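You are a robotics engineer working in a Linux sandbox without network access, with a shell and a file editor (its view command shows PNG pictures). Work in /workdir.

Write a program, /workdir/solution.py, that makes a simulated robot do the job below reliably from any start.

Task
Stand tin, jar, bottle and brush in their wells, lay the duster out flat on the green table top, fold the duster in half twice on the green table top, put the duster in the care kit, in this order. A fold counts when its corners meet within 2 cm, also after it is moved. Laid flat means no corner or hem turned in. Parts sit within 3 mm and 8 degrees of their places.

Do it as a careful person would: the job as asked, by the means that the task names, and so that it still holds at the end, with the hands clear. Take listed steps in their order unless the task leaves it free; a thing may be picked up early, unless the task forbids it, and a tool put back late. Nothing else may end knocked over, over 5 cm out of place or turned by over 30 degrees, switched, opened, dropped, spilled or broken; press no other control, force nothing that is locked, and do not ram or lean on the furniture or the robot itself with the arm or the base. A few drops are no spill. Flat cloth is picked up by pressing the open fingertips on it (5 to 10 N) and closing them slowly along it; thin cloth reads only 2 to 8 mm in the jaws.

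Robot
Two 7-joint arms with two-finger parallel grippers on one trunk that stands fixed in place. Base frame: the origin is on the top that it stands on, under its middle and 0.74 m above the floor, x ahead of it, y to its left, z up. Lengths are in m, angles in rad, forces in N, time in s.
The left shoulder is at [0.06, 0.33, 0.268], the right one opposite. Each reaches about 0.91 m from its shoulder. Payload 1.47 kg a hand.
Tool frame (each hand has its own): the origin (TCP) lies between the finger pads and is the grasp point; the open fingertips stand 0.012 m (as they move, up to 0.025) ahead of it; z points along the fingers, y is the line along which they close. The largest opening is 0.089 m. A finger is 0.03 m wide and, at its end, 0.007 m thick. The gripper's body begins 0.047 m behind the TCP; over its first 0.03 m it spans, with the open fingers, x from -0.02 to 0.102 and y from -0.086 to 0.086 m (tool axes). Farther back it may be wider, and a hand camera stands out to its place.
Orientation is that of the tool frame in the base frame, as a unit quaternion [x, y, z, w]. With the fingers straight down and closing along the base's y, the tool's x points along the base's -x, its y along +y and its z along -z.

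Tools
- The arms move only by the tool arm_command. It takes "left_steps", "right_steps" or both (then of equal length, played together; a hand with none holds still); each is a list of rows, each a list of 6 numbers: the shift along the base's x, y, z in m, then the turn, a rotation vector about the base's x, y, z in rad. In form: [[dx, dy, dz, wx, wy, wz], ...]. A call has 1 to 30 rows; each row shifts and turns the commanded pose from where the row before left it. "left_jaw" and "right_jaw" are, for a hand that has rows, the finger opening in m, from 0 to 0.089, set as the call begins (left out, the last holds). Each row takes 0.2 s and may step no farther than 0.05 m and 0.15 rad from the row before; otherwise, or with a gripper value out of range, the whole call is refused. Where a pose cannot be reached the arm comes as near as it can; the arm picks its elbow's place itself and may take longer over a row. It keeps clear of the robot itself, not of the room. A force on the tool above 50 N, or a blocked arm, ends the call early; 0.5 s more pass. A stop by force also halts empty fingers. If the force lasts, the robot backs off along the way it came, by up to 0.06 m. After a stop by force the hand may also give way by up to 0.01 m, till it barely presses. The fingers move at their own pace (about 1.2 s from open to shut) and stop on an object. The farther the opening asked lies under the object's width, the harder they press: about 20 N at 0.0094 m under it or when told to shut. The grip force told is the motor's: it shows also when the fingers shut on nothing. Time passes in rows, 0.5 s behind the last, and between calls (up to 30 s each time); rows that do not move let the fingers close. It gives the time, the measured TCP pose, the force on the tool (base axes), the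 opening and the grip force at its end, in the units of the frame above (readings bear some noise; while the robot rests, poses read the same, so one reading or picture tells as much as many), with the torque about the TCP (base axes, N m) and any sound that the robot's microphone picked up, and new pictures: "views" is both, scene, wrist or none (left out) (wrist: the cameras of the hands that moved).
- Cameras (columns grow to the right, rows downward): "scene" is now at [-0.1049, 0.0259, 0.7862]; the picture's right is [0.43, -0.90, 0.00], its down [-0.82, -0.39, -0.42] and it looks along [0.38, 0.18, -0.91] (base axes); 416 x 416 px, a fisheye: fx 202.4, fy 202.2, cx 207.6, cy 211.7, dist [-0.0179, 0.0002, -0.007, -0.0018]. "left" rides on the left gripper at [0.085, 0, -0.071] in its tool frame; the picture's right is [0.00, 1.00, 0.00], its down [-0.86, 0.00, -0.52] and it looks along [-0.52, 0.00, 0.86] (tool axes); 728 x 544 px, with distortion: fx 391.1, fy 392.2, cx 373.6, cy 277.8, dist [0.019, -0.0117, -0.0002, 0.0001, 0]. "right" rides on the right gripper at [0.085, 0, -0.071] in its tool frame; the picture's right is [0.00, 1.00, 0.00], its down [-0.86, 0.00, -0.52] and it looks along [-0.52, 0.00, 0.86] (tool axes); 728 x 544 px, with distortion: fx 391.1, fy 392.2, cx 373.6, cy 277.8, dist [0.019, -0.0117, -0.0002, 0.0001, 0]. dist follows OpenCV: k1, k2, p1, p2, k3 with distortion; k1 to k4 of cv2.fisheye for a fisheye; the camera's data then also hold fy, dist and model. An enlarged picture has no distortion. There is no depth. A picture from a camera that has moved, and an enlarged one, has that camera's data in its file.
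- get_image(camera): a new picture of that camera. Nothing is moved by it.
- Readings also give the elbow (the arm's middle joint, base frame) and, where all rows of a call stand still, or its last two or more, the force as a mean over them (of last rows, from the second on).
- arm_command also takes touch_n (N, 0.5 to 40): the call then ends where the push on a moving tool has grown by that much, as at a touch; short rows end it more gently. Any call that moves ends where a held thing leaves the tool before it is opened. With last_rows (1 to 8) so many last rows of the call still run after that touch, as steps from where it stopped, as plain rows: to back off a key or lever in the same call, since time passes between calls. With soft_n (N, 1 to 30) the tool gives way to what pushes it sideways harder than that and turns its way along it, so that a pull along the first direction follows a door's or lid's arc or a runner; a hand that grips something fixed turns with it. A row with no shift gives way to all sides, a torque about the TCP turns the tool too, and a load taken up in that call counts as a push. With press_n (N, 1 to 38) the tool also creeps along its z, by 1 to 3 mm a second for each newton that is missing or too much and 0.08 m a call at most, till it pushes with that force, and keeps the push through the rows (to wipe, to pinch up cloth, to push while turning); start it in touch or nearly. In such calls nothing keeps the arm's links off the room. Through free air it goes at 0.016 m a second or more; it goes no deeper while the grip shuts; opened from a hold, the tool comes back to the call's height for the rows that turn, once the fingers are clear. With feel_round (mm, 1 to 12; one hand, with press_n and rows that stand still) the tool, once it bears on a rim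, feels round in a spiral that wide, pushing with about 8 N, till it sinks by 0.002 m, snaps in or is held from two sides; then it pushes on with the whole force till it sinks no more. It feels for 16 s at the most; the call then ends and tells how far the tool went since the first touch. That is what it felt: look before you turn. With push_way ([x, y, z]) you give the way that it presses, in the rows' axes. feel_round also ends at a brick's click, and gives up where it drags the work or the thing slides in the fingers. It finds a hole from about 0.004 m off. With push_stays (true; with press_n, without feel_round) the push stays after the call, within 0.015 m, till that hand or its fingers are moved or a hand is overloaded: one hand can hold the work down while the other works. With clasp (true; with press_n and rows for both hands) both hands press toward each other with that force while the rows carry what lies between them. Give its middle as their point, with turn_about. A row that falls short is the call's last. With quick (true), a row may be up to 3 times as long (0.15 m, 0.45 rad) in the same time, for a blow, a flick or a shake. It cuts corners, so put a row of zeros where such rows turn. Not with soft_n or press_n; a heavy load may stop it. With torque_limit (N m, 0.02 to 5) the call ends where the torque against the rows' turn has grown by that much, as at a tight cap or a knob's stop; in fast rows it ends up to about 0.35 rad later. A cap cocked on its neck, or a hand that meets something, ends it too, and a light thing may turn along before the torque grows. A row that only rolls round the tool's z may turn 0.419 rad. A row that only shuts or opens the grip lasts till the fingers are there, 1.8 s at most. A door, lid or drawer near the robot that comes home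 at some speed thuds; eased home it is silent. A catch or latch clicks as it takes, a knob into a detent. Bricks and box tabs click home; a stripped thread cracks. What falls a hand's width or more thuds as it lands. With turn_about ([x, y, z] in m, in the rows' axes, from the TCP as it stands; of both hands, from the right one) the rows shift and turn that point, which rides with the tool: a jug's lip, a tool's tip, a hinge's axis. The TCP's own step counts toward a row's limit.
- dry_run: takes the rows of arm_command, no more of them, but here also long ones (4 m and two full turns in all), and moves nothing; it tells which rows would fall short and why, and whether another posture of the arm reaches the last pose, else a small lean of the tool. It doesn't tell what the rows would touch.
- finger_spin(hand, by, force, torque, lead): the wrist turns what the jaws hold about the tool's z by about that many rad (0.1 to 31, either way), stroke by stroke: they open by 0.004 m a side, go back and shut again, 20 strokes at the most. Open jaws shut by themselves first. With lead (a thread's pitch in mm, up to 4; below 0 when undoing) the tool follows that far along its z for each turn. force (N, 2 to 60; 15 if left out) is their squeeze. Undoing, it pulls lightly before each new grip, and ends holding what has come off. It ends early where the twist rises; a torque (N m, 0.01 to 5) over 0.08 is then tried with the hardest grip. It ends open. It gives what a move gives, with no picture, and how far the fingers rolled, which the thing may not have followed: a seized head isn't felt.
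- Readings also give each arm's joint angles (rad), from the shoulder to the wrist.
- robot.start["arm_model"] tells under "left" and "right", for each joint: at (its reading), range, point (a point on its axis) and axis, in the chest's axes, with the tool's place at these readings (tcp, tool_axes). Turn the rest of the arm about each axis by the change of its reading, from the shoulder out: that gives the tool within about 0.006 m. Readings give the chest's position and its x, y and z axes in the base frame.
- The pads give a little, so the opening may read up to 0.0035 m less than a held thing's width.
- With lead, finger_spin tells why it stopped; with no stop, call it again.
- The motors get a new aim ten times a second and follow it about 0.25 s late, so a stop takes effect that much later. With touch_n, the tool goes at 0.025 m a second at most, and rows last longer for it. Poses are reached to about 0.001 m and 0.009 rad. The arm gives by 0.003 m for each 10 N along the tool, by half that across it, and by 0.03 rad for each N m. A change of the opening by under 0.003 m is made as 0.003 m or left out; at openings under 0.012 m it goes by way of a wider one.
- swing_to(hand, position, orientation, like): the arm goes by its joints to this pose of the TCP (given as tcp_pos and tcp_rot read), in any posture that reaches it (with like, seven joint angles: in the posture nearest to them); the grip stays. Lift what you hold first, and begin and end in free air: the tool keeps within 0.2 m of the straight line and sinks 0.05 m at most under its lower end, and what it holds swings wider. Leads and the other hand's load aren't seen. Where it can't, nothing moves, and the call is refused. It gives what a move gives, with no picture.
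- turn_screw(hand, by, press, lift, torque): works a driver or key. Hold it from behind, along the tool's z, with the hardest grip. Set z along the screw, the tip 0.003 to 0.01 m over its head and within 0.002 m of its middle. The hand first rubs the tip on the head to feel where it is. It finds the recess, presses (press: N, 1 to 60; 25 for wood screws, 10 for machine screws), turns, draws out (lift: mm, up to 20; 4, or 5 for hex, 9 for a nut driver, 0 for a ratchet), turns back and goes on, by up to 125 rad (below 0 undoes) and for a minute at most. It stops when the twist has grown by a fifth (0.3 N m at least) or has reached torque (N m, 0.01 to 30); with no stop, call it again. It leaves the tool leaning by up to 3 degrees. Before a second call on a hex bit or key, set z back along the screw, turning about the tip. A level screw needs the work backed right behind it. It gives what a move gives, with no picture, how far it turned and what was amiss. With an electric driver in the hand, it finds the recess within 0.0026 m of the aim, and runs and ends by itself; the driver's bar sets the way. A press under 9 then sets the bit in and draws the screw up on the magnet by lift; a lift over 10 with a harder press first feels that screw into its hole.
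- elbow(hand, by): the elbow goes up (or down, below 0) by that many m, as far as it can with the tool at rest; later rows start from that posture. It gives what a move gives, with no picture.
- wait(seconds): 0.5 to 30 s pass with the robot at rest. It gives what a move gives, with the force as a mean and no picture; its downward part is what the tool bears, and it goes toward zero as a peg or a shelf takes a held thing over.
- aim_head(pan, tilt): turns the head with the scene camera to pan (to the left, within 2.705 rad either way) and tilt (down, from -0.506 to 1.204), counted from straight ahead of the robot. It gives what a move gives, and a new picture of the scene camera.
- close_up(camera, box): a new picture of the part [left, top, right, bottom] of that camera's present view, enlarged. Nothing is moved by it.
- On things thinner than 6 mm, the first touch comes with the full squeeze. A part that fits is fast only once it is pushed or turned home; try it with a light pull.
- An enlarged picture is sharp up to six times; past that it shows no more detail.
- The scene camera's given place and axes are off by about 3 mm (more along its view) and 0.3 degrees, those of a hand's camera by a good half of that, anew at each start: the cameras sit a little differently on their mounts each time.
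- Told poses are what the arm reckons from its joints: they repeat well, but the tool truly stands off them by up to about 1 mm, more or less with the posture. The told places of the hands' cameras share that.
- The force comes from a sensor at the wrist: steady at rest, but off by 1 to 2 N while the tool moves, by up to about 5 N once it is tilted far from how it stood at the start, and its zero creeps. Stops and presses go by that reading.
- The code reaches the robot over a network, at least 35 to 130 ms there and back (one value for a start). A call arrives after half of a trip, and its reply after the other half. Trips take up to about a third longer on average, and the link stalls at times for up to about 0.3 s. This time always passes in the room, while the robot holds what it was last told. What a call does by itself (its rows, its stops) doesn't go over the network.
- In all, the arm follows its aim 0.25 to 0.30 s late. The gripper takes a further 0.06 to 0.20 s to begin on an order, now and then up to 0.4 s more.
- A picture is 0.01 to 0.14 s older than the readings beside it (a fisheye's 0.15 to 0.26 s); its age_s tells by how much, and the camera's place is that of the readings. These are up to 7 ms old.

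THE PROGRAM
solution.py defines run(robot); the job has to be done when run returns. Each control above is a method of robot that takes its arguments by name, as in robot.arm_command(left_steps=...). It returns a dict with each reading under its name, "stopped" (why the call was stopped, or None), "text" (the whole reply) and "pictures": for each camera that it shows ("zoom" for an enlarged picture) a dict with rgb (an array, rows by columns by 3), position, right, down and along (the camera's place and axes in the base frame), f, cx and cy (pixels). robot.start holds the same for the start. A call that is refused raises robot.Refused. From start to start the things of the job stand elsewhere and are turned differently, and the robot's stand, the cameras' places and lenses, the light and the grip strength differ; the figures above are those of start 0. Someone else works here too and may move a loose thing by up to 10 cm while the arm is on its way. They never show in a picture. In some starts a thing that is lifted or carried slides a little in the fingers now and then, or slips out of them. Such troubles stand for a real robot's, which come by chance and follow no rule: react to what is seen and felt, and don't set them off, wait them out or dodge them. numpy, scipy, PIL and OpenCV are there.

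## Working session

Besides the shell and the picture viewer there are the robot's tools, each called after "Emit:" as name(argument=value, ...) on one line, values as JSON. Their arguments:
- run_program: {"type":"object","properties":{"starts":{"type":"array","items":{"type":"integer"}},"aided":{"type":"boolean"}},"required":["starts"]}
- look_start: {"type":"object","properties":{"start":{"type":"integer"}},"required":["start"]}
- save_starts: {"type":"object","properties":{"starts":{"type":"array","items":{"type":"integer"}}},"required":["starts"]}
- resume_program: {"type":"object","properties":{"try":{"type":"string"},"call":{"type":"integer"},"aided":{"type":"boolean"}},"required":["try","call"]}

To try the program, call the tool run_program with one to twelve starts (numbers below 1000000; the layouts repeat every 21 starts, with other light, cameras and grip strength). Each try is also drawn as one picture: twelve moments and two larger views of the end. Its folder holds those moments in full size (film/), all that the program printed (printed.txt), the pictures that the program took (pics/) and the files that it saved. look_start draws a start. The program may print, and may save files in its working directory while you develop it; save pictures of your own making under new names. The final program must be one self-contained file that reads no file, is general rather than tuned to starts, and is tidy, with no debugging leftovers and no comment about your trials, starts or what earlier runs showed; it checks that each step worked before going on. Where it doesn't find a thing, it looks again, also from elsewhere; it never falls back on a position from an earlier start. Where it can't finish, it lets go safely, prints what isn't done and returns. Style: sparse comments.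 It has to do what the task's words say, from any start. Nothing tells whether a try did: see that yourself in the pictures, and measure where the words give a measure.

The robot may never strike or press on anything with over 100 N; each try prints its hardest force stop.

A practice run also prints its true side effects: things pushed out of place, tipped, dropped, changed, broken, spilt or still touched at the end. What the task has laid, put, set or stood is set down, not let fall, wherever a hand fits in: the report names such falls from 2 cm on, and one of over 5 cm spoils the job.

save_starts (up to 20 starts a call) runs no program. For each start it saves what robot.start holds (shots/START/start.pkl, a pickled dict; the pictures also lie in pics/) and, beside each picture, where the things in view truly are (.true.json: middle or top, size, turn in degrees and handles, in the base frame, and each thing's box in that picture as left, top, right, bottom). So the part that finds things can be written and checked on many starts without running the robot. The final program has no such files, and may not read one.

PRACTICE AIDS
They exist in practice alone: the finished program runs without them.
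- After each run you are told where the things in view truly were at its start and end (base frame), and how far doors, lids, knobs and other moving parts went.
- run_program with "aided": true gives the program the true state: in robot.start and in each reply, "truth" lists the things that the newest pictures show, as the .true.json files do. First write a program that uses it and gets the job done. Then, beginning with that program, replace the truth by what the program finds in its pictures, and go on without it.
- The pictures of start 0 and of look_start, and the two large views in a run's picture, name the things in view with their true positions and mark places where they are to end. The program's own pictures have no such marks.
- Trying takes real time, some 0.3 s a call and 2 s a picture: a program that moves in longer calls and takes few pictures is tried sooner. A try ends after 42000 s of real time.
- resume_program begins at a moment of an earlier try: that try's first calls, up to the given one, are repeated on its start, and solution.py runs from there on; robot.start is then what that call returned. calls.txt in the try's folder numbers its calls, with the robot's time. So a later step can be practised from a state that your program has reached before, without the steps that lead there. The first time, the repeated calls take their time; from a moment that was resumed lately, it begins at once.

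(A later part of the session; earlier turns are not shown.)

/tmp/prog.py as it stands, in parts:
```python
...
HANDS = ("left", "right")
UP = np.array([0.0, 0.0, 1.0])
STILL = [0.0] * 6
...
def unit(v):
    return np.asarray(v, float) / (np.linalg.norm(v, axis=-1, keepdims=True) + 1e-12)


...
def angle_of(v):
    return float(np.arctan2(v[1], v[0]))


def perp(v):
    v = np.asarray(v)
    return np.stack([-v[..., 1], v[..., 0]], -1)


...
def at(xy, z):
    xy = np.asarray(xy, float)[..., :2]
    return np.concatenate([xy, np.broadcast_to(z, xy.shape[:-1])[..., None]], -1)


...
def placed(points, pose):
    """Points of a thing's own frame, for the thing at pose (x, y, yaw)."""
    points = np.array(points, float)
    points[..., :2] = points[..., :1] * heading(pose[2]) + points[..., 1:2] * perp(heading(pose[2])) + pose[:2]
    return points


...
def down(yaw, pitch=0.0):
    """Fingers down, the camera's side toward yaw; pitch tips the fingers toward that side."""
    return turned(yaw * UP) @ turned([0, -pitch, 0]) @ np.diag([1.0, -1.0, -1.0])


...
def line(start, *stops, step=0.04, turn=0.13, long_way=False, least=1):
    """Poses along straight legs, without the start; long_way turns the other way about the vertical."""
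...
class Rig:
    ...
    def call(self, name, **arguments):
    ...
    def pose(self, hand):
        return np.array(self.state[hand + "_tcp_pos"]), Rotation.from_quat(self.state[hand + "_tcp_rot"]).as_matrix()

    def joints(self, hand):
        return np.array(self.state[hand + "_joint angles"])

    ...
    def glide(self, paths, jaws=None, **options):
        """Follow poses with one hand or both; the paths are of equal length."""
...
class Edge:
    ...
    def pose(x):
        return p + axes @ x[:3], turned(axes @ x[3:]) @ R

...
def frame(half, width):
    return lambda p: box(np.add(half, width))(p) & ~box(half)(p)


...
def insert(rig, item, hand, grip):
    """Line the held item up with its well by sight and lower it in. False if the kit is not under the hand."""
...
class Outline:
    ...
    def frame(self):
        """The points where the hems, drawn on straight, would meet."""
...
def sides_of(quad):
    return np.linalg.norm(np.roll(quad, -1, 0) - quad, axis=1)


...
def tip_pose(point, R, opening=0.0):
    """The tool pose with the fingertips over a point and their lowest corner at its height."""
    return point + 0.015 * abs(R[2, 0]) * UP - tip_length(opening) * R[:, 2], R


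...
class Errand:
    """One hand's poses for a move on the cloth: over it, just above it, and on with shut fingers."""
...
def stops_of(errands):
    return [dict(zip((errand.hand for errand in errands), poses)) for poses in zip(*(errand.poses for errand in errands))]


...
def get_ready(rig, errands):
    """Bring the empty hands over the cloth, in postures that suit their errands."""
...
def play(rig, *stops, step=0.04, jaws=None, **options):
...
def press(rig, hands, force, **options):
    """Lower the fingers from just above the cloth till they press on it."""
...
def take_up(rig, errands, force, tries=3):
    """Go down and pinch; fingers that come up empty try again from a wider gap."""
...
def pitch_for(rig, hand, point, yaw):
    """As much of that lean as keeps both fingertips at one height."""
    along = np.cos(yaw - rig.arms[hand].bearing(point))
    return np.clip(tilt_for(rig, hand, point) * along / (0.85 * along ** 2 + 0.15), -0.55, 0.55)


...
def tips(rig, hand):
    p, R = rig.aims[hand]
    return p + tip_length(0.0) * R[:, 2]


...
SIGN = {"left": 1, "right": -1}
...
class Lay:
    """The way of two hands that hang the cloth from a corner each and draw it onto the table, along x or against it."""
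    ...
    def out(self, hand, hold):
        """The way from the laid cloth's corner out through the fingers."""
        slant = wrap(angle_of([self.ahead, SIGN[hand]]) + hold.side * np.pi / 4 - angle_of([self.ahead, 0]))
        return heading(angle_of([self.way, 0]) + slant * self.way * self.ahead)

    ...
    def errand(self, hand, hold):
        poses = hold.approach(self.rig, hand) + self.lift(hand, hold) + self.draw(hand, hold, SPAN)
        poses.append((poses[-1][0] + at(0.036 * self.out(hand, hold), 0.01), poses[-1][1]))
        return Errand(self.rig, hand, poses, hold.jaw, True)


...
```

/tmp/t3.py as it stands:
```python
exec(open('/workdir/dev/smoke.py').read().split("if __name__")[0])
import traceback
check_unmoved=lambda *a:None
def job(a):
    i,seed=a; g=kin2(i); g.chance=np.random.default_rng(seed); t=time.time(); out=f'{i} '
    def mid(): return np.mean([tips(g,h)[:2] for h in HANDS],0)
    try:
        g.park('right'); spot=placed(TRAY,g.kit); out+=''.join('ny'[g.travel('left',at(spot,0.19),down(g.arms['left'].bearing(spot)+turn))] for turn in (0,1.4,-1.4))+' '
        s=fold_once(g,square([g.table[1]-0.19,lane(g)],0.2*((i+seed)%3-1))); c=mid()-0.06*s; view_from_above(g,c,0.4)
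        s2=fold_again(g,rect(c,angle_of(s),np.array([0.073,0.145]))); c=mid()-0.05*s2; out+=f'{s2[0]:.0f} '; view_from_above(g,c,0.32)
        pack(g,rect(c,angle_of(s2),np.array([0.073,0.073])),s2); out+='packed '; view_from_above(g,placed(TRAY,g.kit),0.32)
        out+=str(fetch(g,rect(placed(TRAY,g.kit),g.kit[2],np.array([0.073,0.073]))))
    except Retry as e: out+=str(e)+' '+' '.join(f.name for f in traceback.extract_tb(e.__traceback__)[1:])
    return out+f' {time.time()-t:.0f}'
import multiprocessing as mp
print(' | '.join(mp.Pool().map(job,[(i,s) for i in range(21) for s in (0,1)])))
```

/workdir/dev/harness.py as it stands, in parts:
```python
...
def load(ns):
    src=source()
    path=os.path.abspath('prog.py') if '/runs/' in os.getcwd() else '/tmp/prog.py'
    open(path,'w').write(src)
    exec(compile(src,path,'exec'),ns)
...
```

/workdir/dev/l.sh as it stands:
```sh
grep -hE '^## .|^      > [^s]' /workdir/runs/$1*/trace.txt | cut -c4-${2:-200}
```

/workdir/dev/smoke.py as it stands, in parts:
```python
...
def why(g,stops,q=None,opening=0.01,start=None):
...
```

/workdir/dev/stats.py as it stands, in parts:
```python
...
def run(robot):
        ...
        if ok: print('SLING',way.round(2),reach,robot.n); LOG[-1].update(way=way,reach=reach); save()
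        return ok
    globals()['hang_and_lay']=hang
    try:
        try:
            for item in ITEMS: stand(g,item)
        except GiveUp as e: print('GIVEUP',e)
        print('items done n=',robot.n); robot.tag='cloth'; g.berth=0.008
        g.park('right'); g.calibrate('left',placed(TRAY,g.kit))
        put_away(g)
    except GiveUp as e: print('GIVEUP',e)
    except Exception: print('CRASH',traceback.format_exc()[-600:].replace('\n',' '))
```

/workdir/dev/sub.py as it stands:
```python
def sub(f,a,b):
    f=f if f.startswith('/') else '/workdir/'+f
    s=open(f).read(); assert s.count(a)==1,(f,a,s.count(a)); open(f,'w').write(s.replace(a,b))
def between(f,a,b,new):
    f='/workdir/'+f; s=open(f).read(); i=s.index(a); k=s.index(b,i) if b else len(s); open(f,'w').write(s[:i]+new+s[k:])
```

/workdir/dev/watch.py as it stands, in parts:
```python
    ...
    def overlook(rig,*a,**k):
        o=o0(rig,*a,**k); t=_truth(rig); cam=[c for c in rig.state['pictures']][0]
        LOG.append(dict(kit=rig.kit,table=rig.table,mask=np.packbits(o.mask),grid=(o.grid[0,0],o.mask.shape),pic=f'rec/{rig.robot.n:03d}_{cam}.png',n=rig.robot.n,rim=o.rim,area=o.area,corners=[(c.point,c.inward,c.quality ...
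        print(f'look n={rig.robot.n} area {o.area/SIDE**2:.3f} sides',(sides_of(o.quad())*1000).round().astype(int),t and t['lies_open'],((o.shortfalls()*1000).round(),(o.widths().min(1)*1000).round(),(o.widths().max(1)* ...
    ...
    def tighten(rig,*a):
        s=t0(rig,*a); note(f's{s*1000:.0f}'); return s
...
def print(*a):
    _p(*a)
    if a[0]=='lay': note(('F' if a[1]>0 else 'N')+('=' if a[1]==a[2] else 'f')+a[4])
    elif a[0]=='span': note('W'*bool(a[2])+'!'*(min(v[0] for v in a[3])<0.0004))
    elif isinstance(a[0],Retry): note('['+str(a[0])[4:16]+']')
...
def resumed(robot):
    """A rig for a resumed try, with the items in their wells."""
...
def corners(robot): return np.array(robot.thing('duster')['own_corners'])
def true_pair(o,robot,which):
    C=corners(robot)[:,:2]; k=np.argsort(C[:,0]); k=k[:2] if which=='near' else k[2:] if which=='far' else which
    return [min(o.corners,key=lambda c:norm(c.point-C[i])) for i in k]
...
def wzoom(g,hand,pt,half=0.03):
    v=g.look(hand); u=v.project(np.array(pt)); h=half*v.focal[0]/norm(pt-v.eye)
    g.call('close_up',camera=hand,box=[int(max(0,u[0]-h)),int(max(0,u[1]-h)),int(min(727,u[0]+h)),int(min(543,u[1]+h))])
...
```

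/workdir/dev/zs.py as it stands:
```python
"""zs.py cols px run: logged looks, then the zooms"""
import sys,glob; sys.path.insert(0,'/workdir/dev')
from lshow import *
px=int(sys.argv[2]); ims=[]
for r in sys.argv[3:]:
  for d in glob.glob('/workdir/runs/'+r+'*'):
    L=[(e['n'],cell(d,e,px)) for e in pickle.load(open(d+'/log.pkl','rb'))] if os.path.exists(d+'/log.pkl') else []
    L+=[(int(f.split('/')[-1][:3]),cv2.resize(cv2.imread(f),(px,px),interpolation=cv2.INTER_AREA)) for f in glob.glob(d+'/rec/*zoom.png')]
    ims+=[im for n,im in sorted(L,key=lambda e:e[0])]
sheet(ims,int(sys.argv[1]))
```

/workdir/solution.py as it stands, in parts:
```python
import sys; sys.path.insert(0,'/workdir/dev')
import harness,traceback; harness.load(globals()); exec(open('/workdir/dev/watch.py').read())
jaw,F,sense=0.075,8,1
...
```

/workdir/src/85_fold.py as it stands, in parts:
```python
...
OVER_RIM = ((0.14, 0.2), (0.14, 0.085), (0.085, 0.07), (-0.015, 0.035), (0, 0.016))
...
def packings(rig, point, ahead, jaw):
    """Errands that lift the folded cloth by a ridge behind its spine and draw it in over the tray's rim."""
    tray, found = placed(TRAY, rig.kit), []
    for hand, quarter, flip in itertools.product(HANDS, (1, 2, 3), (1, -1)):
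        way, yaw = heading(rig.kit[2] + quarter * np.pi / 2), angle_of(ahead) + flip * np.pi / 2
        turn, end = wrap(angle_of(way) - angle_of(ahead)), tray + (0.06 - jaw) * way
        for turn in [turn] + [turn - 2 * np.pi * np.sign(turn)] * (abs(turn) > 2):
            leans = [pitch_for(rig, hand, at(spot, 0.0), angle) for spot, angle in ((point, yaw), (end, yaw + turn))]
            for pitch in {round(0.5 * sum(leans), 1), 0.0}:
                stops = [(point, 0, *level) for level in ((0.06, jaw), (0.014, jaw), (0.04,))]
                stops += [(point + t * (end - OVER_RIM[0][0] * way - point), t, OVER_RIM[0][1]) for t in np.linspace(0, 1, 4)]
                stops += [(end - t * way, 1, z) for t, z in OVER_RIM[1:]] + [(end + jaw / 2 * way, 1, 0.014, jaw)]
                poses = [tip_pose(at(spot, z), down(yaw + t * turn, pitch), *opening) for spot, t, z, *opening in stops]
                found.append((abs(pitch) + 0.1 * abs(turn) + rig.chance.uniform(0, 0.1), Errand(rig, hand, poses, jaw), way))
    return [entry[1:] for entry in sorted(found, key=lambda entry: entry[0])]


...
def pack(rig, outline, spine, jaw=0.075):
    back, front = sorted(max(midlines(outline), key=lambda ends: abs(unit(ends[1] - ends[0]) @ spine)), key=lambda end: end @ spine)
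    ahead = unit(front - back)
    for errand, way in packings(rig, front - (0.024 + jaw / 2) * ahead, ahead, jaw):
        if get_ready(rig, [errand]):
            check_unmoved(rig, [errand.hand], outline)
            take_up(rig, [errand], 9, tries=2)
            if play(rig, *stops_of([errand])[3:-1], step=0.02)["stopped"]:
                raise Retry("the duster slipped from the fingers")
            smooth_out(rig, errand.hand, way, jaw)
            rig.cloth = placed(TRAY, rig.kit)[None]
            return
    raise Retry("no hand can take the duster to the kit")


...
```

```bash
cd /workdir; python - <<'E'
exec(open('/workdir/dev/sub.py').read())
f='src/85_fold.py'
sub(f,"for t, z in OVER_RIM[1:]] + [(end + jaw / 2 * way, 1, 0.014, jaw)]","for t, z in OVER_RIM[1:]]\n                stops += [(end + jaw / 2 * way, 1, z, jaw) for z in (0.014, 0.115)]")
sub(f,"*stops_of([errand])[3:-1]","*stops_of([errand])[3:-2]")
sub('dev/stats.py',"placed(TRAY,g.kit))","np.array([min(g.kit[0],0.4),max(g.kit[1]+0.06,-0.1)]))")
sub('/tmp/t3.py',"spot=placed(TRAY,g.kit)","spot=np.array([min(g.kit[0],0.4),max(g.kit[1]+0.06,-0.1)])")
sub('/tmp/t3.py',"c=mid()-0.06*s","c=mid()-0.082*s")
E
python /tmp/t3.py
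```

```text
0 yyy 1 packed True 5 | 0 yyy 1 packed True 6 | 1 yyy 1 packed True 13 | 1 yyy -1 packed True 14 | 2 yyy 1 packed True 6 | 2 yyy 1 packed True 6 | 3 yyy 1 packed True 6 | 3 yyy 1 packed True 5 | 4 yyy 1 the arms cannot make that move pack play 5 | 4 yyy 1 packed True 6 | 5 yyy 1 packed True 11 | 5 yyy -1 packed True 11 | 6 yyy 1 packed True 6 | 6 yyy 1 packed True 6 | 7 yyy 1 packed True 6 | 7 yyy 1 packed True 6 | 8 yyy 1 packed True 13 | 8 yyy -1 packed True 12 | 9 yyy 1 packed True 6 | 9 yyy 1 packed True 7 | 10 yyy 1 packed True 6 | 10 yyy 1 packed True 10 | 11 yyy 1 packed True 6 | 11 yyy 1 packed True 6 | 12 yyy 1 packed True 11 | 12 yyy 1 packed True 6 | 13 yyy 1 packed True 6 | 13 yyy 1 packed True 6 | 14 yyy 1 packed True 6 | 14 yyy 1 packed True 6 | 15 yyy 1 packed True 6 | 15 yyy 1 packed True 6 | 16 yyy 1 packed True 6 | 16 yyy 1 packed True 6 | 17 yyy 1 packed True 15 | 17 yyy -1 packed True 12 | 18 yyy 1 packed True 11 | 18 yyy 1 packed True 6 | 19 yyy 1 packed True 13 | 19 yyy 1 packed True 26 | 20 yyy 1 packed True 5 | 20 yyy 1 packed True 6
```

```bash
cd /workdir; cat > /tmp/t6.py <<'E'
exec(open('/tmp/t3.py').read().split('import multi')[0])
c0=can_play
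def can_play(rig,*stops):
    ok=c0(rig,*stops)
    if not ok: print(list(stops[0]),why(rig,stops),[rig.joints(h).round(2) for h in stops[0]])
    return ok
print(job((4,0)))
E
python /tmp/t6.py
```

```text
['right'] ('unreachable', 'right', 21, array([ 0.428, -0.187,  0.071]), (0.029, 'slack', 'right', 17, (0.306, -0.185, 0.109), [-0.3, -0.7, 0.9, 2.8, 0.7, 0.9, 1.6])) [array([-1.48, -0.85,  2.15,  1.87,  0.9 ,  0.94,  1.81])]
4 yyy 1 the arms cannot make that move pack play 5
```

```bash
cd /workdir; cp dev/stats.py solution.py
```

```text
(no output)
```

Emit:
run_program(starts=[106,112,113,115,122,124,108,110,114,116,117,118], aided=true)

```text
start 106: the program ran to its end; ended at 4331 s after 3062 calls; force stops 0; side effects: none; picture: runs/090_start106/film.png
truly, at the start (base frame, m): care kit middle [0.402, -0.195, 0.015], turned 93.0 degrees; horsehair brush middle [0.241, -0.336, 0.018], turned 10.0 degrees; balm tin middle [0.185, -0.089, 0.014], turned 56.0 degrees; wax jar middle [0.176, -0.27, 0.021], turned 160.0 degrees; lotion bottle middle [0.192, -0.184, 0.042], turned -40.0 degrees; duster middle [0.291, 0.143, 0.018], its own corners [[0.34, 0.034, 0.001], [0.328, 0.132, 0.005], [0.19, 0.223, 0.001], [0.312, 0.133, 0.045]], 19% lying open; green table top top [0.2, 0.062, 0.0], turned 0.0 degrees; care kit top [0.399, -0.145, 0.005], turned 93.0 degrees
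truly, at the end (base frame, m): care kit middle [0.402, -0.195, 0.015], turned 93.0 degrees; horsehair brush middle [0.406, -0.294, 0.03], turned -177.0 degrees; balm tin middle [0.469, -0.278, 0.026], turned -4.0 degrees; wax jar middle [0.343, -0.276, 0.033], turned 119.0 degrees; lotion bottle middle [0.343, -0.322, 0.054], turned -174.0 degrees; duster middle [0.334, 0.148, 0.002], its own corners [[0.2, -0.004, 0.006], [0.466, 0.031, 0.017], [0.467, 0.299, 0.009], [0.201, 0.277, 0.021]], 97% lying open; green table top top [0.2, 0.062, 0.0], turned 0.0 degrees; care kit top [0.399, -0.145, 0.005], turned 93.0 degrees

start 112: the program ran to its end; ended at 2043 s after 929 calls; force stops 0; side effects: none; picture: runs/090_start112/film.png
truly, at the start (base frame, m): care kit middle [0.455, -0.215, 0.015], turned -99.0 degrees; horsehair brush middle [0.191, -0.169, 0.018], turned 9.0 degrees; balm tin middle [0.25, -0.307, 0.014], turned -55.0 degrees; wax jar middle [0.326, -0.424, 0.021], turned 68.0 degrees; lotion bottle middle [0.281, -0.176, 0.042], turned 54.0 degrees; duster middle [0.354, 0.2, 0.016], its own corners [[0.398, 0.084, 0.002], [0.412, 0.186, 0.003], [0.272, 0.303, 0.001], [0.31, 0.17, 0.001]], 28% lying open; green table top top [0.25, 0.012, 0.0], turned 0.0 degrees; care kit top [0.447, -0.265, 0.005], turned -99.0 degrees
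truly, at the end (base frame, m): care kit middle [0.455, -0.215, 0.015], turned -99.0 degrees; horsehair brush middle [0.191, -0.169, 0.018], turned 9.0 degrees; balm tin middle [0.296, -0.279, 0.025], turned -132.0 degrees; wax jar middle [0.326, -0.424, 0.021], turned 68.0 degrees; lotion bottle middle [0.281, -0.176, 0.042], turned 54.0 degrees; duster middle [0.373, 0.145, 0.002], its own corners [[0.505, 0.308, 0.001], [0.531, 0.018, 0.001], [0.249, -0.017, 0.015], [0.221, 0.257, 0.001]], 96% lying open; green table top top [0.25, 0.012, 0.0], turned 0.0 degrees; care kit top [0.447, -0.265, 0.005], turned -99.0 degrees

start 113: the program ran to its end; ended at 3499 s after 1411 calls; force stops 0; side effects: none; picture: runs/090_start113/film.png
truly, at the start (base frame, m): care kit middle [0.401, -0.145, 0.015], turned 92.0 degrees; horsehair brush middle [0.06, -0.122, 0.018], turned -6.0 degrees; balm tin middle [0.199, -0.009, 0.014], turned -31.0 degrees; wax jar middle [0.256, -0.354, 0.021], turned 6.0 degrees; lotion bottle middle [0.183, -0.138, 0.042], turned 7.0 degrees; duster middle [0.3, 0.184, 0.02], its own corners [[0.373, 0.084, 0.003], [0.319, 0.184, 0.001], [0.181, 0.221, 0.001], [0.344, 0.189, 0.048]], 20% lying open; green table top top [0.2, 0.062, 0.0], turned 0.0 degrees; care kit top [0.4, -0.095, 0.005], turned 92.0 degrees
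truly, at the end (base frame, m): care kit middle [0.401, -0.145, 0.015], turned 92.0 degrees; horsehair brush middle [0.404, -0.244, 0.03], turned 2.0 degrees; balm tin middle [0.466, -0.23, 0.026], turned -96.0 degrees; wax jar middle [0.341, -0.224, 0.033], turned 30.0 degrees; lotion bottle middle [0.339, -0.269, 0.054], turned 41.0 degrees; duster middle [0.404, 0.098, 0.006], its own corners [[0.472, 0.036, 0.002], [0.438, 0.03, 0.001], [0.476, 0.03, 0.001], [0.476, 0.031, 0.001]], 25% lying open; green table top top [0.2, 0.062, 0.0], turned 0.0 degrees; care kit top [0.4, -0.095, 0.005], turned 92.0 degrees

start 115: the program ran to its end; ended at 921 s after 428 calls; force stops 0; side effects: none; picture: runs/090_start115/film.png
truly, at the start (base frame, m): care kit middle [0.435, -0.262, 0.015], turned -98.0 degrees; horsehair brush middle [0.262, -0.056, 0.018], turned 95.0 degrees; balm tin middle [0.201, -0.126, 0.014], turned 65.0 degrees; lotion bottle middle [0.267, -0.301, 0.042], turned 67.0 degrees; duster middle [0.384, 0.204, 0.017], its own corners [[0.424, 0.095, 0.001], [0.395, 0.187, 0.001], [0.291, 0.303, 0.001], [0.439, 0.219, 0.002]], 22% lying open; green table top top [0.25, 0.012, 0.0], turned 0.0 degrees; care kit top [0.428, -0.312, 0.005], turned -98.0 degrees
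truly, at the end (base frame, m): care kit middle [0.435, -0.262, 0.015], turned -98.0 degrees; horsehair brush middle [0.449, -0.164, 0.03], turned 172.0 degrees; balm tin middle [0.386, -0.169, 0.026], turned -1.0 degrees; wax jar middle [0.509, -0.194, 0.033], turned -97.0 degrees; lotion bottle middle [0.517, -0.149, 0.054], turned 176.0 degrees; duster middle [0.367, 0.096, 0.002], its own corners [[0.507, 0.03, 0.001], [0.233, -0.021, 0.003], [0.225, 0.239, 0.009], [0.508, 0.226, 0.002]], 84% lying open; green table top top [0.25, 0.012, 0.0], turned 0.0 degrees

start 122: the program ran to its end; ended at 1494 s after 662 calls; force stops 0; side effects: none; picture: runs/090_start122/film.png
truly, at the start (base frame, m): care kit middle [0.416, -0.205, 0.015], turned 92.0 degrees; horsehair brush middle [0.056, -0.107, 0.018], turned 77.0 degrees; balm tin middle [0.203, -0.079, 0.014], turned 105.0 degrees; wax jar middle [0.242, -0.354, 0.021], turned -44.0 degrees; lotion bottle middle [0.248, -0.211, 0.042], turned -70.0 degrees; duster middle [0.313, 0.234, 0.021], its own corners [[0.342, 0.13, 0.001], [0.343, 0.225, 0.001], [0.241, 0.312, 0.001], [0.347, 0.207, 0.04]], 18% lying open; green table top top [0.2, 0.062, 0.0], turned 0.0 degrees; care kit top [0.415, -0.155, 0.005], turned 92.0 degrees
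truly, at the end (base frame, m): care kit middle [0.416, -0.205, 0.015], turned 92.0 degrees; horsehair brush middle [0.418, -0.304, 0.03], turned -178.0 degrees; balm tin middle [0.481, -0.289, 0.026], turned 47.0 degrees; wax jar middle [0.355, -0.284, 0.033], turned -70.0 degrees; duster middle [0.334, 0.145, 0.002], its own corners [[0.489, 0.276, 0.001], [0.2, 0.297, 0.001], [0.182, 0.01, 0.009], [0.456, 0.004, 0.001]], 96% lying open; green table top top [0.2, 0.062, 0.0], turned 0.0 degrees; care kit top [0.415, -0.155, 0.005], turned 92.0 degrees

start 124: the program ran to its end; ended at 3124 s after 1256 calls; force stops 0; side effects: none; picture: runs/090_start124/film.png
truly, at the start (base frame, m): care kit middle [0.36, -0.107, 0.015], turned 89.0 degrees; horsehair brush middle [0.258, -0.338, 0.018], turned -15.0 degrees; balm tin middle [0.168, -0.026, 0.014], turned -109.0 degrees; wax jar middle [0.357, -0.313, 0.021], turned 19.0 degrees; lotion bottle middle [0.049, -0.231, 0.042], turned 32.0 degrees; duster middle [0.296, 0.181, 0.02], its own corners [[0.314, 0.057, 0.003], [0.33, 0.171, 0.001], [0.196, 0.26, 0.001], [0.356, 0.162, 0.026]], 21% lying open; green table top top [0.2, 0.062, 0.0], turned 0.0 degrees; care kit top [0.361, -0.056, 0.005], turned 89.0 degrees
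truly, at the end (base frame, m): care kit middle [0.361, -0.107, 0.015], turned 89.0 degrees; horsehair brush middle [0.359, -0.205, 0.03], turned -1.0 degrees; balm tin middle [0.422, -0.194, 0.026], turned 145.0 degrees; wax jar middle [0.296, -0.182, 0.033], turned 15.0 degrees; lotion bottle middle [0.293, -0.228, 0.054], turned 8.0 degrees; duster middle [0.318, 0.252, 0.003], its own corners [[0.432, 0.368, 0.001], [0.334, 0.111, 0.021], [0.32, 0.086, 0.001], [0.428, 0.363, 0.001]], 50% lying open; green table top top [0.2, 0.062, 0.0], turned 0.0 degrees; care kit top [0.361, -0.056, 0.005], turned 89.0 degrees

start 108: the program ran to its end; ended at 3208 s after 1451 calls; force stops 0; side effects: none; picture: runs/090_start108/film.png
truly, at the start (base frame, m): care kit middle [0.478, -0.285, 0.015], turned 89.0 degrees; horsehair brush middle [0.211, -0.127, 0.018], turned -79.0 degrees; balm tin middle [0.377, -0.03, 0.014], turned -121.0 degrees; wax jar middle [0.25, -0.382, 0.021], turned 120.0 degrees; lotion bottle middle [0.291, -0.199, 0.042], turned 61.0 degrees; duster middle [0.306, 0.143, 0.02], its own corners [[0.325, 0.021, 0.005], [0.303, 0.137, 0.001], [0.211, 0.233, 0.001], [0.363, 0.126, 0.019]], 19% lying open; green table top top [0.25, 0.012, 0.0], turned 0.0 degrees; care kit top [0.479, -0.235, 0.005], turned 89.0 degrees
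truly, at the end (base frame, m): care kit middle [0.478, -0.285, 0.015], turned 89.0 degrees; balm tin middle [0.54, -0.373, 0.026], turned -165.0 degrees; duster middle [0.422, 0.098, 0.003], its own corners [[0.474, 0.252, 0.001], [0.289, 0.035, 0.008], [0.269, 0.038, 0.006], [0.459, 0.247, 0.017]], 51% lying open; green table top top [0.25, 0.012, 0.0], turned 0.0 degrees

start 110: the program ran to its end; ended at 957 s after 542 calls; force stops 0; side effects: care cloth on the floor; picture: runs/090_start110/film.png
truly, at the start (base frame, m): care kit middle [0.451, -0.152, 0.015], turned 96.0 degrees; horsehair brush middle [0.203, -0.195, 0.018], turned -158.0 degrees; balm tin middle [0.214, 0.024, 0.014], turned 112.0 degrees; wax jar middle [0.287, -0.357, 0.021], turned 123.0 degrees; lotion bottle middle [0.178, -0.054, 0.042], turned 41.0 degrees; duster middle [0.343, 0.28, 0.02], its own corners [[0.384, 0.165, 0.001], [0.379, 0.273, 0.003], [0.252, 0.386, 0.001], [0.374, 0.253, 0.051]], 19% lying open; green table top top [0.25, 0.062, 0.0], turned 0.0 degrees; care kit top [0.446, -0.101, 0.005], turned 96.0 degrees
truly, at the end (base frame, m): care kit middle [0.451, -0.152, 0.015], turned 96.0 degrees; horsehair brush middle [0.461, -0.249, 0.03], turned -174.0 degrees; balm tin middle [0.522, -0.231, 0.026], turned 52.0 degrees; wax jar middle [0.396, -0.234, 0.033], turned 138.0 degrees; lotion bottle middle [0.398, -0.281, 0.054], turned 71.0 degrees; green table top top [0.25, 0.062, 0.0], turned 0.0 degrees; care kit top [0.446, -0.101, 0.005], turned 96.0 degrees

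start 114: the program ran to its end; ended at 122 s after 79 calls; force stops 0; side effects: none; picture: runs/090_start114/film.png
truly, at the start (base frame, m): care kit middle [0.459, -0.22, 0.015], turned 85.0 degrees; horsehair brush middle [0.244, -0.139, 0.018], turned 141.0 degrees; balm tin middle [0.231, -0.262, 0.014], turned -51.0 degrees; wax jar middle [0.23, -0.387, 0.021], turned 27.0 degrees; lotion bottle middle [0.12, -0.235, 0.042], turned 163.0 degrees; duster middle [0.337, 0.186, 0.02], its own corners [[0.361, 0.076, 0.002], [0.349, 0.174, 0.001], [0.234, 0.254, 0.001], [0.389, 0.157, 0.019]], 18% lying open; green table top top [0.25, 0.012, 0.0], turned 0.0 degrees; care kit top [0.463, -0.17, 0.005], turned 85.0 degrees
truly, at the end (base frame, m): care kit middle [0.459, -0.22, 0.015], turned 85.0 degrees; horsehair brush middle [0.244, -0.139, 0.018], turned 141.0 degrees; balm tin middle [0.513, -0.312, 0.026], turned 104.0 degrees; lotion bottle middle [0.108, -0.053, 0.042], turned 175.0 degrees; duster middle [0.337, 0.186, 0.02], its own corners [[0.361, 0.076, 0.002], [0.349, 0.174, 0.001], [0.234, 0.254, 0.001], [0.389, 0.157, 0.019]], 18% lying open; green table top top [0.25, 0.012, 0.0], turned 0.0 degrees; care kit top [0.463, -0.17, 0.005], turned 85.0 degrees

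start 116: the program ran to its end; ended at 1978 s after 875 calls; force stops 0; side effects: none; picture: runs/090_start116/film.png
truly, at the start (base frame, m): care kit middle [0.453, -0.262, 0.015], turned 88.0 degrees; horsehair brush middle [0.287, -0.169, 0.018], turned 155.0 degrees; balm tin middle [0.217, -0.003, 0.014], turned 52.0 degrees; wax jar middle [0.186, -0.334, 0.021], turned 124.0 degrees; lotion bottle middle [0.297, -0.285, 0.042], turned 103.0 degrees; duster middle [0.421, 0.185, 0.017], its own corners [[0.437, 0.061, 0.001], [0.437, 0.17, 0.001], [0.337, 0.288, 0.001], [0.436, 0.178, 0.044]], 21% lying open; green table top top [0.25, 0.012, 0.0], turned 0.0 degrees; care kit top [0.455, -0.211, 0.005], turned 88.0 degrees
truly, at the end (base frame, m): care kit middle [0.453, -0.262, 0.015], turned 88.0 degrees; duster middle [0.371, 0.135, 0.002], its own corners [[0.259, -0.034, 0.008], [0.219, 0.253, 0.016], [0.489, 0.303, 0.001], [0.537, 0.026, 0.001]], 98% lying open; green table top top [0.25, 0.012, 0.0], turned 0.0 degrees; care kit top [0.455, -0.211, 0.005], turned 88.0 degrees

start 117: the program ran to its end; ended at 834 s after 381 calls; force stops 0; side effects: care cloth is still touched; picture: runs/090_start117/film.png
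truly, at the start (base frame, m): care kit middle [0.468, -0.172, 0.015], turned 94.0 degrees; horsehair brush middle [0.261, -0.095, 0.018], turned 71.0 degrees; balm tin middle [0.3, -0.279, 0.014], turned -51.0 degrees; wax jar middle [0.187, -0.272, 0.021], turned 11.0 degrees; lotion bottle middle [0.178, -0.173, 0.042], turned -151.0 degrees; duster middle [0.333, 0.225, 0.018], its own corners [[0.403, 0.132, 0.001], [0.329, 0.204, 0.001], [0.205, 0.277, 0.001], [0.397, 0.263, 0.004]], 27% lying open; green table top top [0.25, 0.012, 0.0], turned 0.0 degrees; care kit top [0.464, -0.121, 0.005], turned 94.0 degrees
truly, at the end (base frame, m): care kit middle [0.468, -0.172, 0.015], turned 94.0 degrees; horsehair brush middle [0.474, -0.27, 0.03], turned -176.0 degrees; balm tin middle [0.536, -0.254, 0.026], turned -59.0 degrees; wax jar middle [0.41, -0.253, 0.033], turned 34.0 degrees; duster middle [0.267, 0.139, 0.007], its own corners [[0.355, 0.175, 0.007], [0.335, 0.099, 0.01], [0.345, 0.086, 0.001], [0.345, 0.166, 0.011]], 29% lying open; green table top top [0.25, 0.012, 0.0], turned 0.0 degrees; care kit top [0.464, -0.121, 0.005], turned 94.0 degrees

start 118: the program ran to its end; ended at 2053 s after 914 calls; force stops 0; side effects: none; picture: runs/090_start118/film.png
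truly, at the start (base frame, m): care kit middle [0.456, -0.263, 0.015], turned 93.0 degrees; horsehair brush middle [0.165, -0.086, 0.018], turned 117.0 degrees; balm tin middle [0.27, -0.079, 0.014], turned -59.0 degrees; wax jar middle [0.279, -0.286, 0.021], turned -133.0 degrees; lotion bottle middle [0.084, -0.22, 0.042], turned -50.0 degrees; duster middle [0.314, 0.17, 0.018], its own corners [[0.331, 0.046, 0.001], [0.356, 0.149, 0.001], [0.231, 0.278, 0.001], [0.355, 0.153, 0.052]], 20% lying open; green table top top [0.25, 0.012, 0.0], turned 0.0 degrees; care kit top [0.454, -0.212, 0.005], turned 93.0 degrees
truly, at the end (base frame, m): care kit middle [0.456, -0.263, 0.015], turned 93.0 degrees; horsehair brush middle [0.165, -0.086, 0.018], turned 117.0 degrees; wax jar middle [0.396, -0.342, 0.033], turned -141.0 degrees; lotion bottle middle [0.316, -0.358, 0.017], turned -165.0 degrees; duster middle [0.279, 0.062, 0.007], its own corners [[0.307, 0.038, 0.01], [0.415, 0.046, 0.01], [0.252, 0.262, 0.009], [0.302, 0.039, 0.008]], 46% lying open; green table top top [0.25, 0.012, 0.0], turned 0.0 degrees; care kit top [0.454, -0.212, 0.005], turned 93.0 degrees
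```

```bash
cd /workdir; for d in runs/090_*; do echo "== $d $(grep -h '^\[' $d/trace.txt | tail -1 | cut -c1-24) looks $(grep -c '^## look' $d/trace.txt)"; grep -E '^## (CHECK|FLAT|GIVEUP|CRASH|items done|SLING)' $d/trace.txt | cut -c4-150 | sed 's/ n= / /; s/pairs //; s/excess //; s/fill //' | tr '\n' ';' | cut -c1-1500; echo; done
```

```text
== runs/090_start106 [3062 t=4331.1 6401s] el looks 27
items done 126;FLAT 334 [280. 283. 282. 284.] 1472;SLING [-0.85  0.52] 0.025 362;CHECK strip 371 [12, 29] all 299 top 0.021 [ 3. 10.] 1.01 True;SLING [-1.  0.] 0.0 389;CHECK packet 392 [29, 12] all 30 top 0.026 [ 7. 11.] 1.06 True;GIVEUP the duster is not laid flat;

== runs/090_start108 [1451 t=3208.5 8056s] ar looks 50
items done 93;FLAT 181 [283. 285. 293. 288.] 644;SLING [-0.73  0.68] 0.0 198;CHECK strip 201 [15, 23] all 309 top 0.024 [ 3. 17.] 1.03 False;SLING [-1.  0.] 0.0 218;CHECK packet 221 [16, 14] all 39 top 0.031 [16. 17.] 1.1 False;FLAT 577 [285. 293. 288. 284.] 3064;SLING [-0.73  0.68] 0.0 594;CHECK strip 603 [17, 10] all 296 top 0.018 [ 2. 11.] 1.01 True;SLING [1. 0.] 0.0 620;CHECK packet 623 [16, 18] all 42 top 0.02 [18. 19.] 1.14 False;FLAT 1412 [278. 291. 284. 284.] 7928;SLING [ 0.73 -0.68] 0.0 1451;GIVEUP time;

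== runs/090_start110 [542 t=None 1729s] get_i looks 8
items done 94;GIVEUP the duster is not laid flat;

== runs/090_start112 [929 t=2043.3 5206s] arm looks 30
GIVEUP the tin is not in its well;items done 131;GIVEUP the duster is not laid flat;

== runs/090_start113 [1411 t=None 7867s] get_ looks 53
items done 126;FLAT 275 [281. 290. 289. 283.] 1134;FLAT 907 [278. 288. 287. 283.] 4805;SLING [-0.94  0.34] 0.0 946;CHECK strip 949 [20, 20] all 299 top 0.02 [ 4. 10.] 1.03 True;SLING [-1.  0.] 0.0 969;CHECK packet 972 [52, 15] all 71 top 0.025 [10. 42.] 1.17 False;FLAT 1364 [284. 283. 286. 290.] 7550;SLING [-0.85  0.52] 0.0 1384;CHECK strip 1387 [17, 3] all 296 top 0.017 [ 5. 10.] 1.02 True;SLING [-1.  0.] 0.0 1408;CHECK packet 1411 [35, 1] all 38 top 0.027 [ 7. 10.] 1.07 True;GIVEUP time;

== runs/090_start114 [78 t=121.8 147s] arm_co looks 0
CRASH runs/090_start114/prog.py", line 403, in glide     reply = self.call("arm_command", **arguments, **options)   File "/workdir/runs/090_start11;

== runs/090_start115 [428 t=921.2 2019s] arm_ looks 11
items done 109;FLAT 174 [291. 277. 289. 290.] 518;CRASH ^^^^^^^   File "/workdir/runs/090_start115/prog.py", line 411, in move     return self.glide({hand: path}, None if jaw is None else {hand: ja;

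== runs/090_start116 [875 t=1977.8 4355s] arm looks 30
items done 110;GIVEUP the duster is not laid flat;

== runs/090_start117 [381 t=833.5 2034s] arm_ looks 11
items done 123;FLAT 299 [278. 277. 272. 274.] 1448;SLING [-0.73  0.68] 0.025 318;CHECK strip 329 [28, 22] all 294 top 0.018 [6. 4.] 1.01 True;SLING [-1.  0.] 0.0 346;CHECK packet 349 [28, 17] all 30 top 0.024 [6. 7.] 1.05 True;CRASH ^^^^^^^   File "/workdir/runs/090_start117/prog.py", line 411, in move     return self.glide({hand: path}, None if jaw is None else {hand: ja;

== runs/090_start118 [914 t=2052.5 4512s] arm looks 30
GIVEUP the bottle is not in its well;items done 183;GIVEUP the duster is not laid flat;

== runs/090_start122 [662 t=1494.2 3613s] elb looks 25
items done 115;FLAT 478 [290. 280. 276. 287.] 2525;SLING [ 0.85 -0.52] 0.025 493;CHECK strip 496 [21, 21] all 301 top 0.019 [ 3. 12.] 0.99 True;SLING [-1.  0.] 0.0 512;CHECK packet 515 [18, 20] all 34 top 0.026 [12. 19.] 1.1 False;CRASH ^^^^^^^   File "/workdir/runs/090_start122/prog.py", line 411, in move     return self.glide({hand: path}, None if jaw is None else {hand: ja;

== runs/090_start124 [1256 t=None 7095s] get_ looks 47
items done 137;FLAT 681 [283. 289. 290. 285.] 3214;SLING [-0.85  0.52] 0.0 701;CHECK strip 704 [26, 14] all 290 top 0.03 [5. 6.] 1.01 True;SLING [-1.  0.] 0.0 724;CHECK packet 727 [37, 40] all 80 top 0.035 [17. 21.] 1.13 False;FLAT 939 [274. 278. 280. 278.] 4898;SLING [-0.94  0.34] 0.025 955;CHECK strip 958 [20, 28] all 296 top 0.019 [ 3. 10.] 1.03 True;SLING [-1.  0.] 0.0 982;CHECK packet 985 [20, 17] all 27 top 0.026 [6. 7.] 1.04 True;CHECK tray 1010 [27, 90] all 93 top 0.039 [ 9. 30.] 1.01 False;FLAT 1226 [273. 276. 293. 286.] 6883;SLING [-0.94  0.34] 0.0 1250;CHECK strip 1256 [6, 35] all 303 top 0.021 [ 6. 16.] 1.05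 False;GIVEUP time;
```

```bash
cd /workdir; python dev/lshow.py 8 170 090_start116:0:24 090_start112:0:16
```

```text
(no output)
```

View /workdir/viz/m.png

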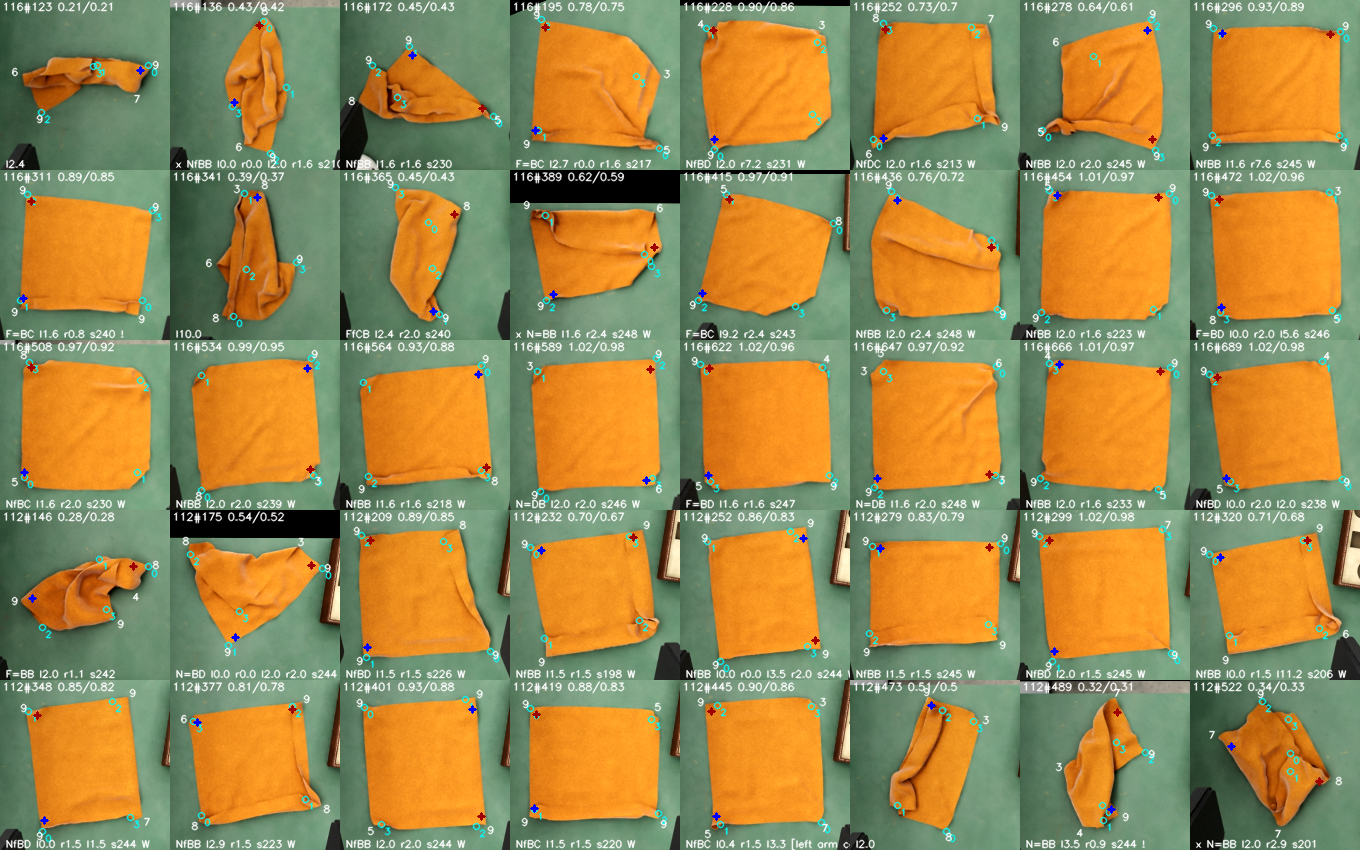

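```bash
cd /workdir; cp -r src /tmp/src_090; cat > dev/x4.py <<'E'
import sys; sys.path.insert(0,'/workdir/dev')
import harness,traceback; harness.load(globals()); exec(open('/workdir/dev/watch.py').read())
KIND,DEPTH,JAW,FORCE,HIGH,BACK='R',0.042,0.04,6,0.03,0.012
class Hold2(Grip):
    force,low=6,0.008
    def __init__(s,corner,flip):
        s.out=-corner.inward; s.side=0; s.jaw=JAW; s.point=corner.point+DEPTH*corner.inward
        s.yaw=angle_of(s.out)+((flip<0)*np.pi if KIND=='R' else flip*np.pi/2)
def part(rig,outs,width,force=6,more=0.02):
    hands=list(outs); press(rig,hands,force); was=0
    for jaw in np.linspace(0,width,5)[1:]:
        rig.call('arm_command',**{h+'_steps':[STILL,[*((jaw-was)/2*outs[h]),0,0,0,0],STILL] for h in hands},**{h+'_jaw':float(jaw) for h in hands},press_n=force,push_way=[0,0,-1]); was=jaw
    rig.call('arm_command',**{h+'_steps':[[*(more/5*outs[h]),0,0,0,0]]*5 for h in hands},press_n=4,push_way=[0,0,-1])
    rig.glide({h:line(rig.aims[h],(rig.aims[h][0]+0.09*UP,rig.aims[h][1]),least=5) for h in hands})
def resid(g,label):
    o=overlook(g); C=corners(g.robot); print(label,' '.join(f'{d*1000:.0f}/{z*1000:.0f}' for d,z in zip(cdist(C[:,:2],o.frame()).min(1),C[:,2])),(sides_of(C)*1000).round()); return o
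def lay2(g,o,which,pics):
    pair=true_pair(o,g.robot,which); cs_=dict(zip(HANDS,sorted(pair,key=lambda c:-c.point[1]))); lay=Lay(g,cs_,1); lay=Lay(g,cs_,lay.ahead)
    for flips in itertools.product((1,-1),repeat=2):
        holds={h:Hold2(cs_[h],f) for h,f in zip(HANDS,flips)}; E=[lay.errand(h,holds[h]) for h in HANDS]
        if get_ready(g,E): break
    else: print('no way'); return
    S=stops_of(E); take_up(g,E,FORCE)
    if pics: wzoom(g,'left',tips(g,'left'),0.07)
    play(g,*S[3:7],step=0.03); span=tighten(g,0.18,0.26); print(which,flips,'span',round(span,3),[int(cdist([c.point],corners(g.robot)[:,:2]).argmin()) for c in ()])
    path=((-0.345,0.28),(-0.345,0.12),(-0.22,0.05)) if lay.way<0 else ((-0.3,0.27),(-0.255,0.235))
    def stop(t,z): return {h:lay.pose(h,holds[h],1,lay.end+[(t-0.03)*lay.way,0],z,span) for h in HANDS}
    play(g,*[stop(*p) for p in path+((BACK,HIGH),)],step=0.03)
    if pics: wzoom(g,'left',tips(g,'left'),0.07)
    play(g,stop(0,0.008),step=0.01); part(g,{h:lay.out(h,holds[h]) for h in HANDS},JAW+0.004)
def run(robot):
    robot,g=resumed(robot); g.berth=0.008
    try:
        g.cloth=np.array([[0.4,0.13]]); o=resid(g,'start')
        for k,which in enumerate(('near','far','near')):
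            lay2(g,o,which,k==0); o=resid(g,which)
    except Exception: print('CRASH',traceback.format_exc()[-400:].replace('\n',' '))
E
cp dev/x4.py solution.py
```

```text
(no output)
```

Emit:
resume_program(try="058_start4", call=323, aided=true)

```text
start 4: the program ran to its end; ended at 607 s after 31 calls; force stops 0; side effects: care cloth is still touched; picture: runs/091_start4/film.png
truly, at the start (base frame, m): care kit middle [0.46, -0.238, 0.015], turned 89.0 degrees; horsehair brush middle [0.238, -0.107, 0.018], turned 162.0 degrees; balm tin middle [0.263, -0.349, 0.014], turned -115.0 degrees; wax jar middle [0.166, -0.18, 0.021], turned 34.0 degrees; lotion bottle middle [0.327, 0.007, 0.042], turned 154.0 degrees; duster middle [0.32, 0.21, 0.016], its own corners [[0.358, 0.094, 0.001], [0.325, 0.194, 0.001], [0.223, 0.299, 0.001], [0.392, 0.233, 0.001]], 25% lying open; green table top top [0.25, 0.012, 0.0], turned 0.0 degrees; care kit top [0.461, -0.188, 0.005], turned 89.0 degrees
truly, at the end (base frame, m): care kit middle [0.46, -0.238, 0.015], turned 89.0 degrees; horsehair brush middle [0.457, -0.337, 0.03], turned 179.0 degrees; balm tin middle [0.521, -0.327, 0.026], turned -112.0 degrees; wax jar middle [0.395, -0.314, 0.033], turned -23.0 degrees; lotion bottle middle [0.392, -0.36, 0.054], turned 11.0 degrees; duster middle [0.199, 0.112, 0.219], its own corners [[0.212, -0.017, 0.095], [0.189, 0.23, 0.08], [0.25, 0.238, 0.31], [0.248, -0.015, 0.317]], 19% lying open; green table top top [0.25, 0.012, 0.0], turned 0.0 degrees; care kit top [0.461, -0.188, 0.005], turned 89.0 degrees
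```

```bash
cd /workdir; sh dev/l.sh 091 | grep -v '^look'; python dev/zs.py 6 230 091
```

```text
start 4/4 13/1 2/1 2/1 [285. 287. 285. 292.]
no way
near 4/4 13/1 2/1 1/1 [285. 287. 285. 292.]
pinched n= 13 [0.002, 0.0]
pinched n= 22 [0.002]
far (1, 1) span 0.214 []
CRASH n run     lay2(g,o,which,k==0); o=resid(g,which)     ~~~~^^^^^^^^^^^^^^^^   File "solution.py", line 28, in lay2     play(g,*[stop(*p) for p in path+((BACK,HIGH),)],step=0.03)     ~~~~^^^^^^^
```

View /workdir/viz/m.png

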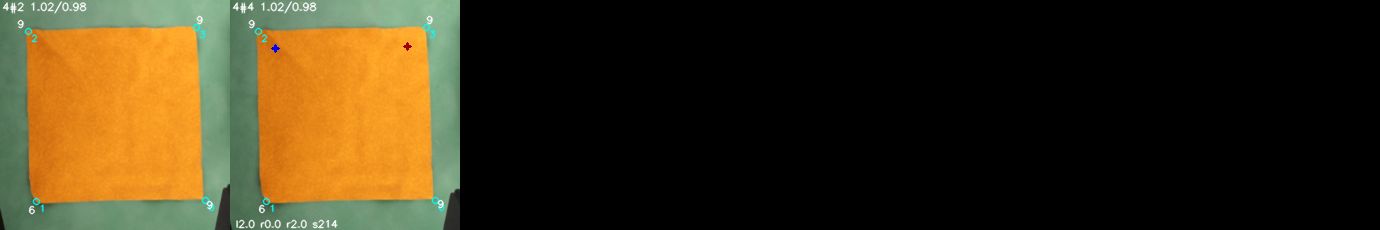

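```bash
cd /workdir; cat > dev/x4.py <<'E'
import sys; sys.path.insert(0,'/workdir/dev')
import harness,traceback; harness.load(globals()); exec(open('/workdir/dev/watch.py').read())
U,V,ANG,JAW=0.03,0.03,-45,0.044
FORCE,HIGH,BACK=7,0.03,0.012
def part(rig,outs,width,force=6,more=0.02):
    hands=list(outs); press(rig,hands,force); was=0
    for jaw in np.linspace(0,width,5)[1:]:
        rig.call('arm_command',**{h+'_steps':[STILL,[*((jaw-was)/2*outs[h]),0,0,0,0],STILL] for h in hands},**{h+'_jaw':float(jaw) for h in hands},press_n=force,push_way=[0,0,-1]); was=jaw
    rig.call('arm_command',**{h+'_steps':[[*(more/5*outs[h]),0,0,0,0]]*5 for h in hands},press_n=4,push_way=[0,0,-1])
    rig.glide({h:line(rig.aims[h],(rig.aims[h][0]+0.09*UP,rig.aims[h][1]),least=5) for h in hands})
def resid(g,label):
    o=overlook(g); C=corners(g.robot); print(label,' '.join(f'{d*1000:.0f}/{z*1000:.0f}' for d,z in zip(cdist(C[:,:2],o.frame()).min(1),C[:,2])),(sides_of(C)*1000).round()); return o
def lay2(g,o,pics):
    F=o.frame(); F=F[np.argsort(-F[:,0])[:2]]; F=dict(zip(HANDS,F[np.argsort(-F[:,1])])); Y=unit(F['left']-F['right']); X=-perp(Y)
    for flips in itertools.product((1,-1),repeat=2):
        E=[]; outs={}
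        for h,f in zip(HANDS,flips):
            s=SIGN[h]; P=F[h]-U*X-s*V*Y; close=np.cos(np.radians(ANG))*X+s*np.sin(np.radians(ANG))*Y; outs[h]=unit(X+s*Y) if ANG==-45 else close
            yaw=angle_of(close)+f*s*np.pi/2; R=down(yaw,pitch_for(g,h,at(P,0.),yaw)); Q=P-s*Y*(0.002+abs(close@Y)*JAW/2)-X*abs(close@X)*JAW/2-0.01*X
            E.append(Errand(g,h,[tip_pose(at(p,z),R,op) for p,z,op in ((P,0.06,JAW),(P,0.008,JAW),(Q,0.03,0),(Q-0.12*X,0.15,0),(Q+BACK*X,HIGH,0),(Q,0.008,0))],JAW,True))
        if get_ready(g,E): break
    else: print('no way'); return
    S=stops_of(E); take_up(g,E,FORCE)
    if pics: wzoom(g,'right',tips(g,'right'),0.07)
    play(g,*S[3:6],step=0.03)
    if pics: wzoom(g,'right',tips(g,'right'),0.07)
    play(g,S[6],step=0.01); part(g,outs,JAW+0.004)
def run(robot):
    robot,g=resumed(robot); g.berth=0.008
    try:
        g.cloth=np.array([[0.4,0.13]]); o=resid(g,f'{U,V,ANG,JAW}')
        for k in range(2):
            lay2(g,o,k==0); o=resid(g,'after')
    except Exception: print('CRASH',traceback.format_exc()[-400:].replace('\n',' '))
E
cp dev/x4.py solution.py
```

```text
(no output)
```

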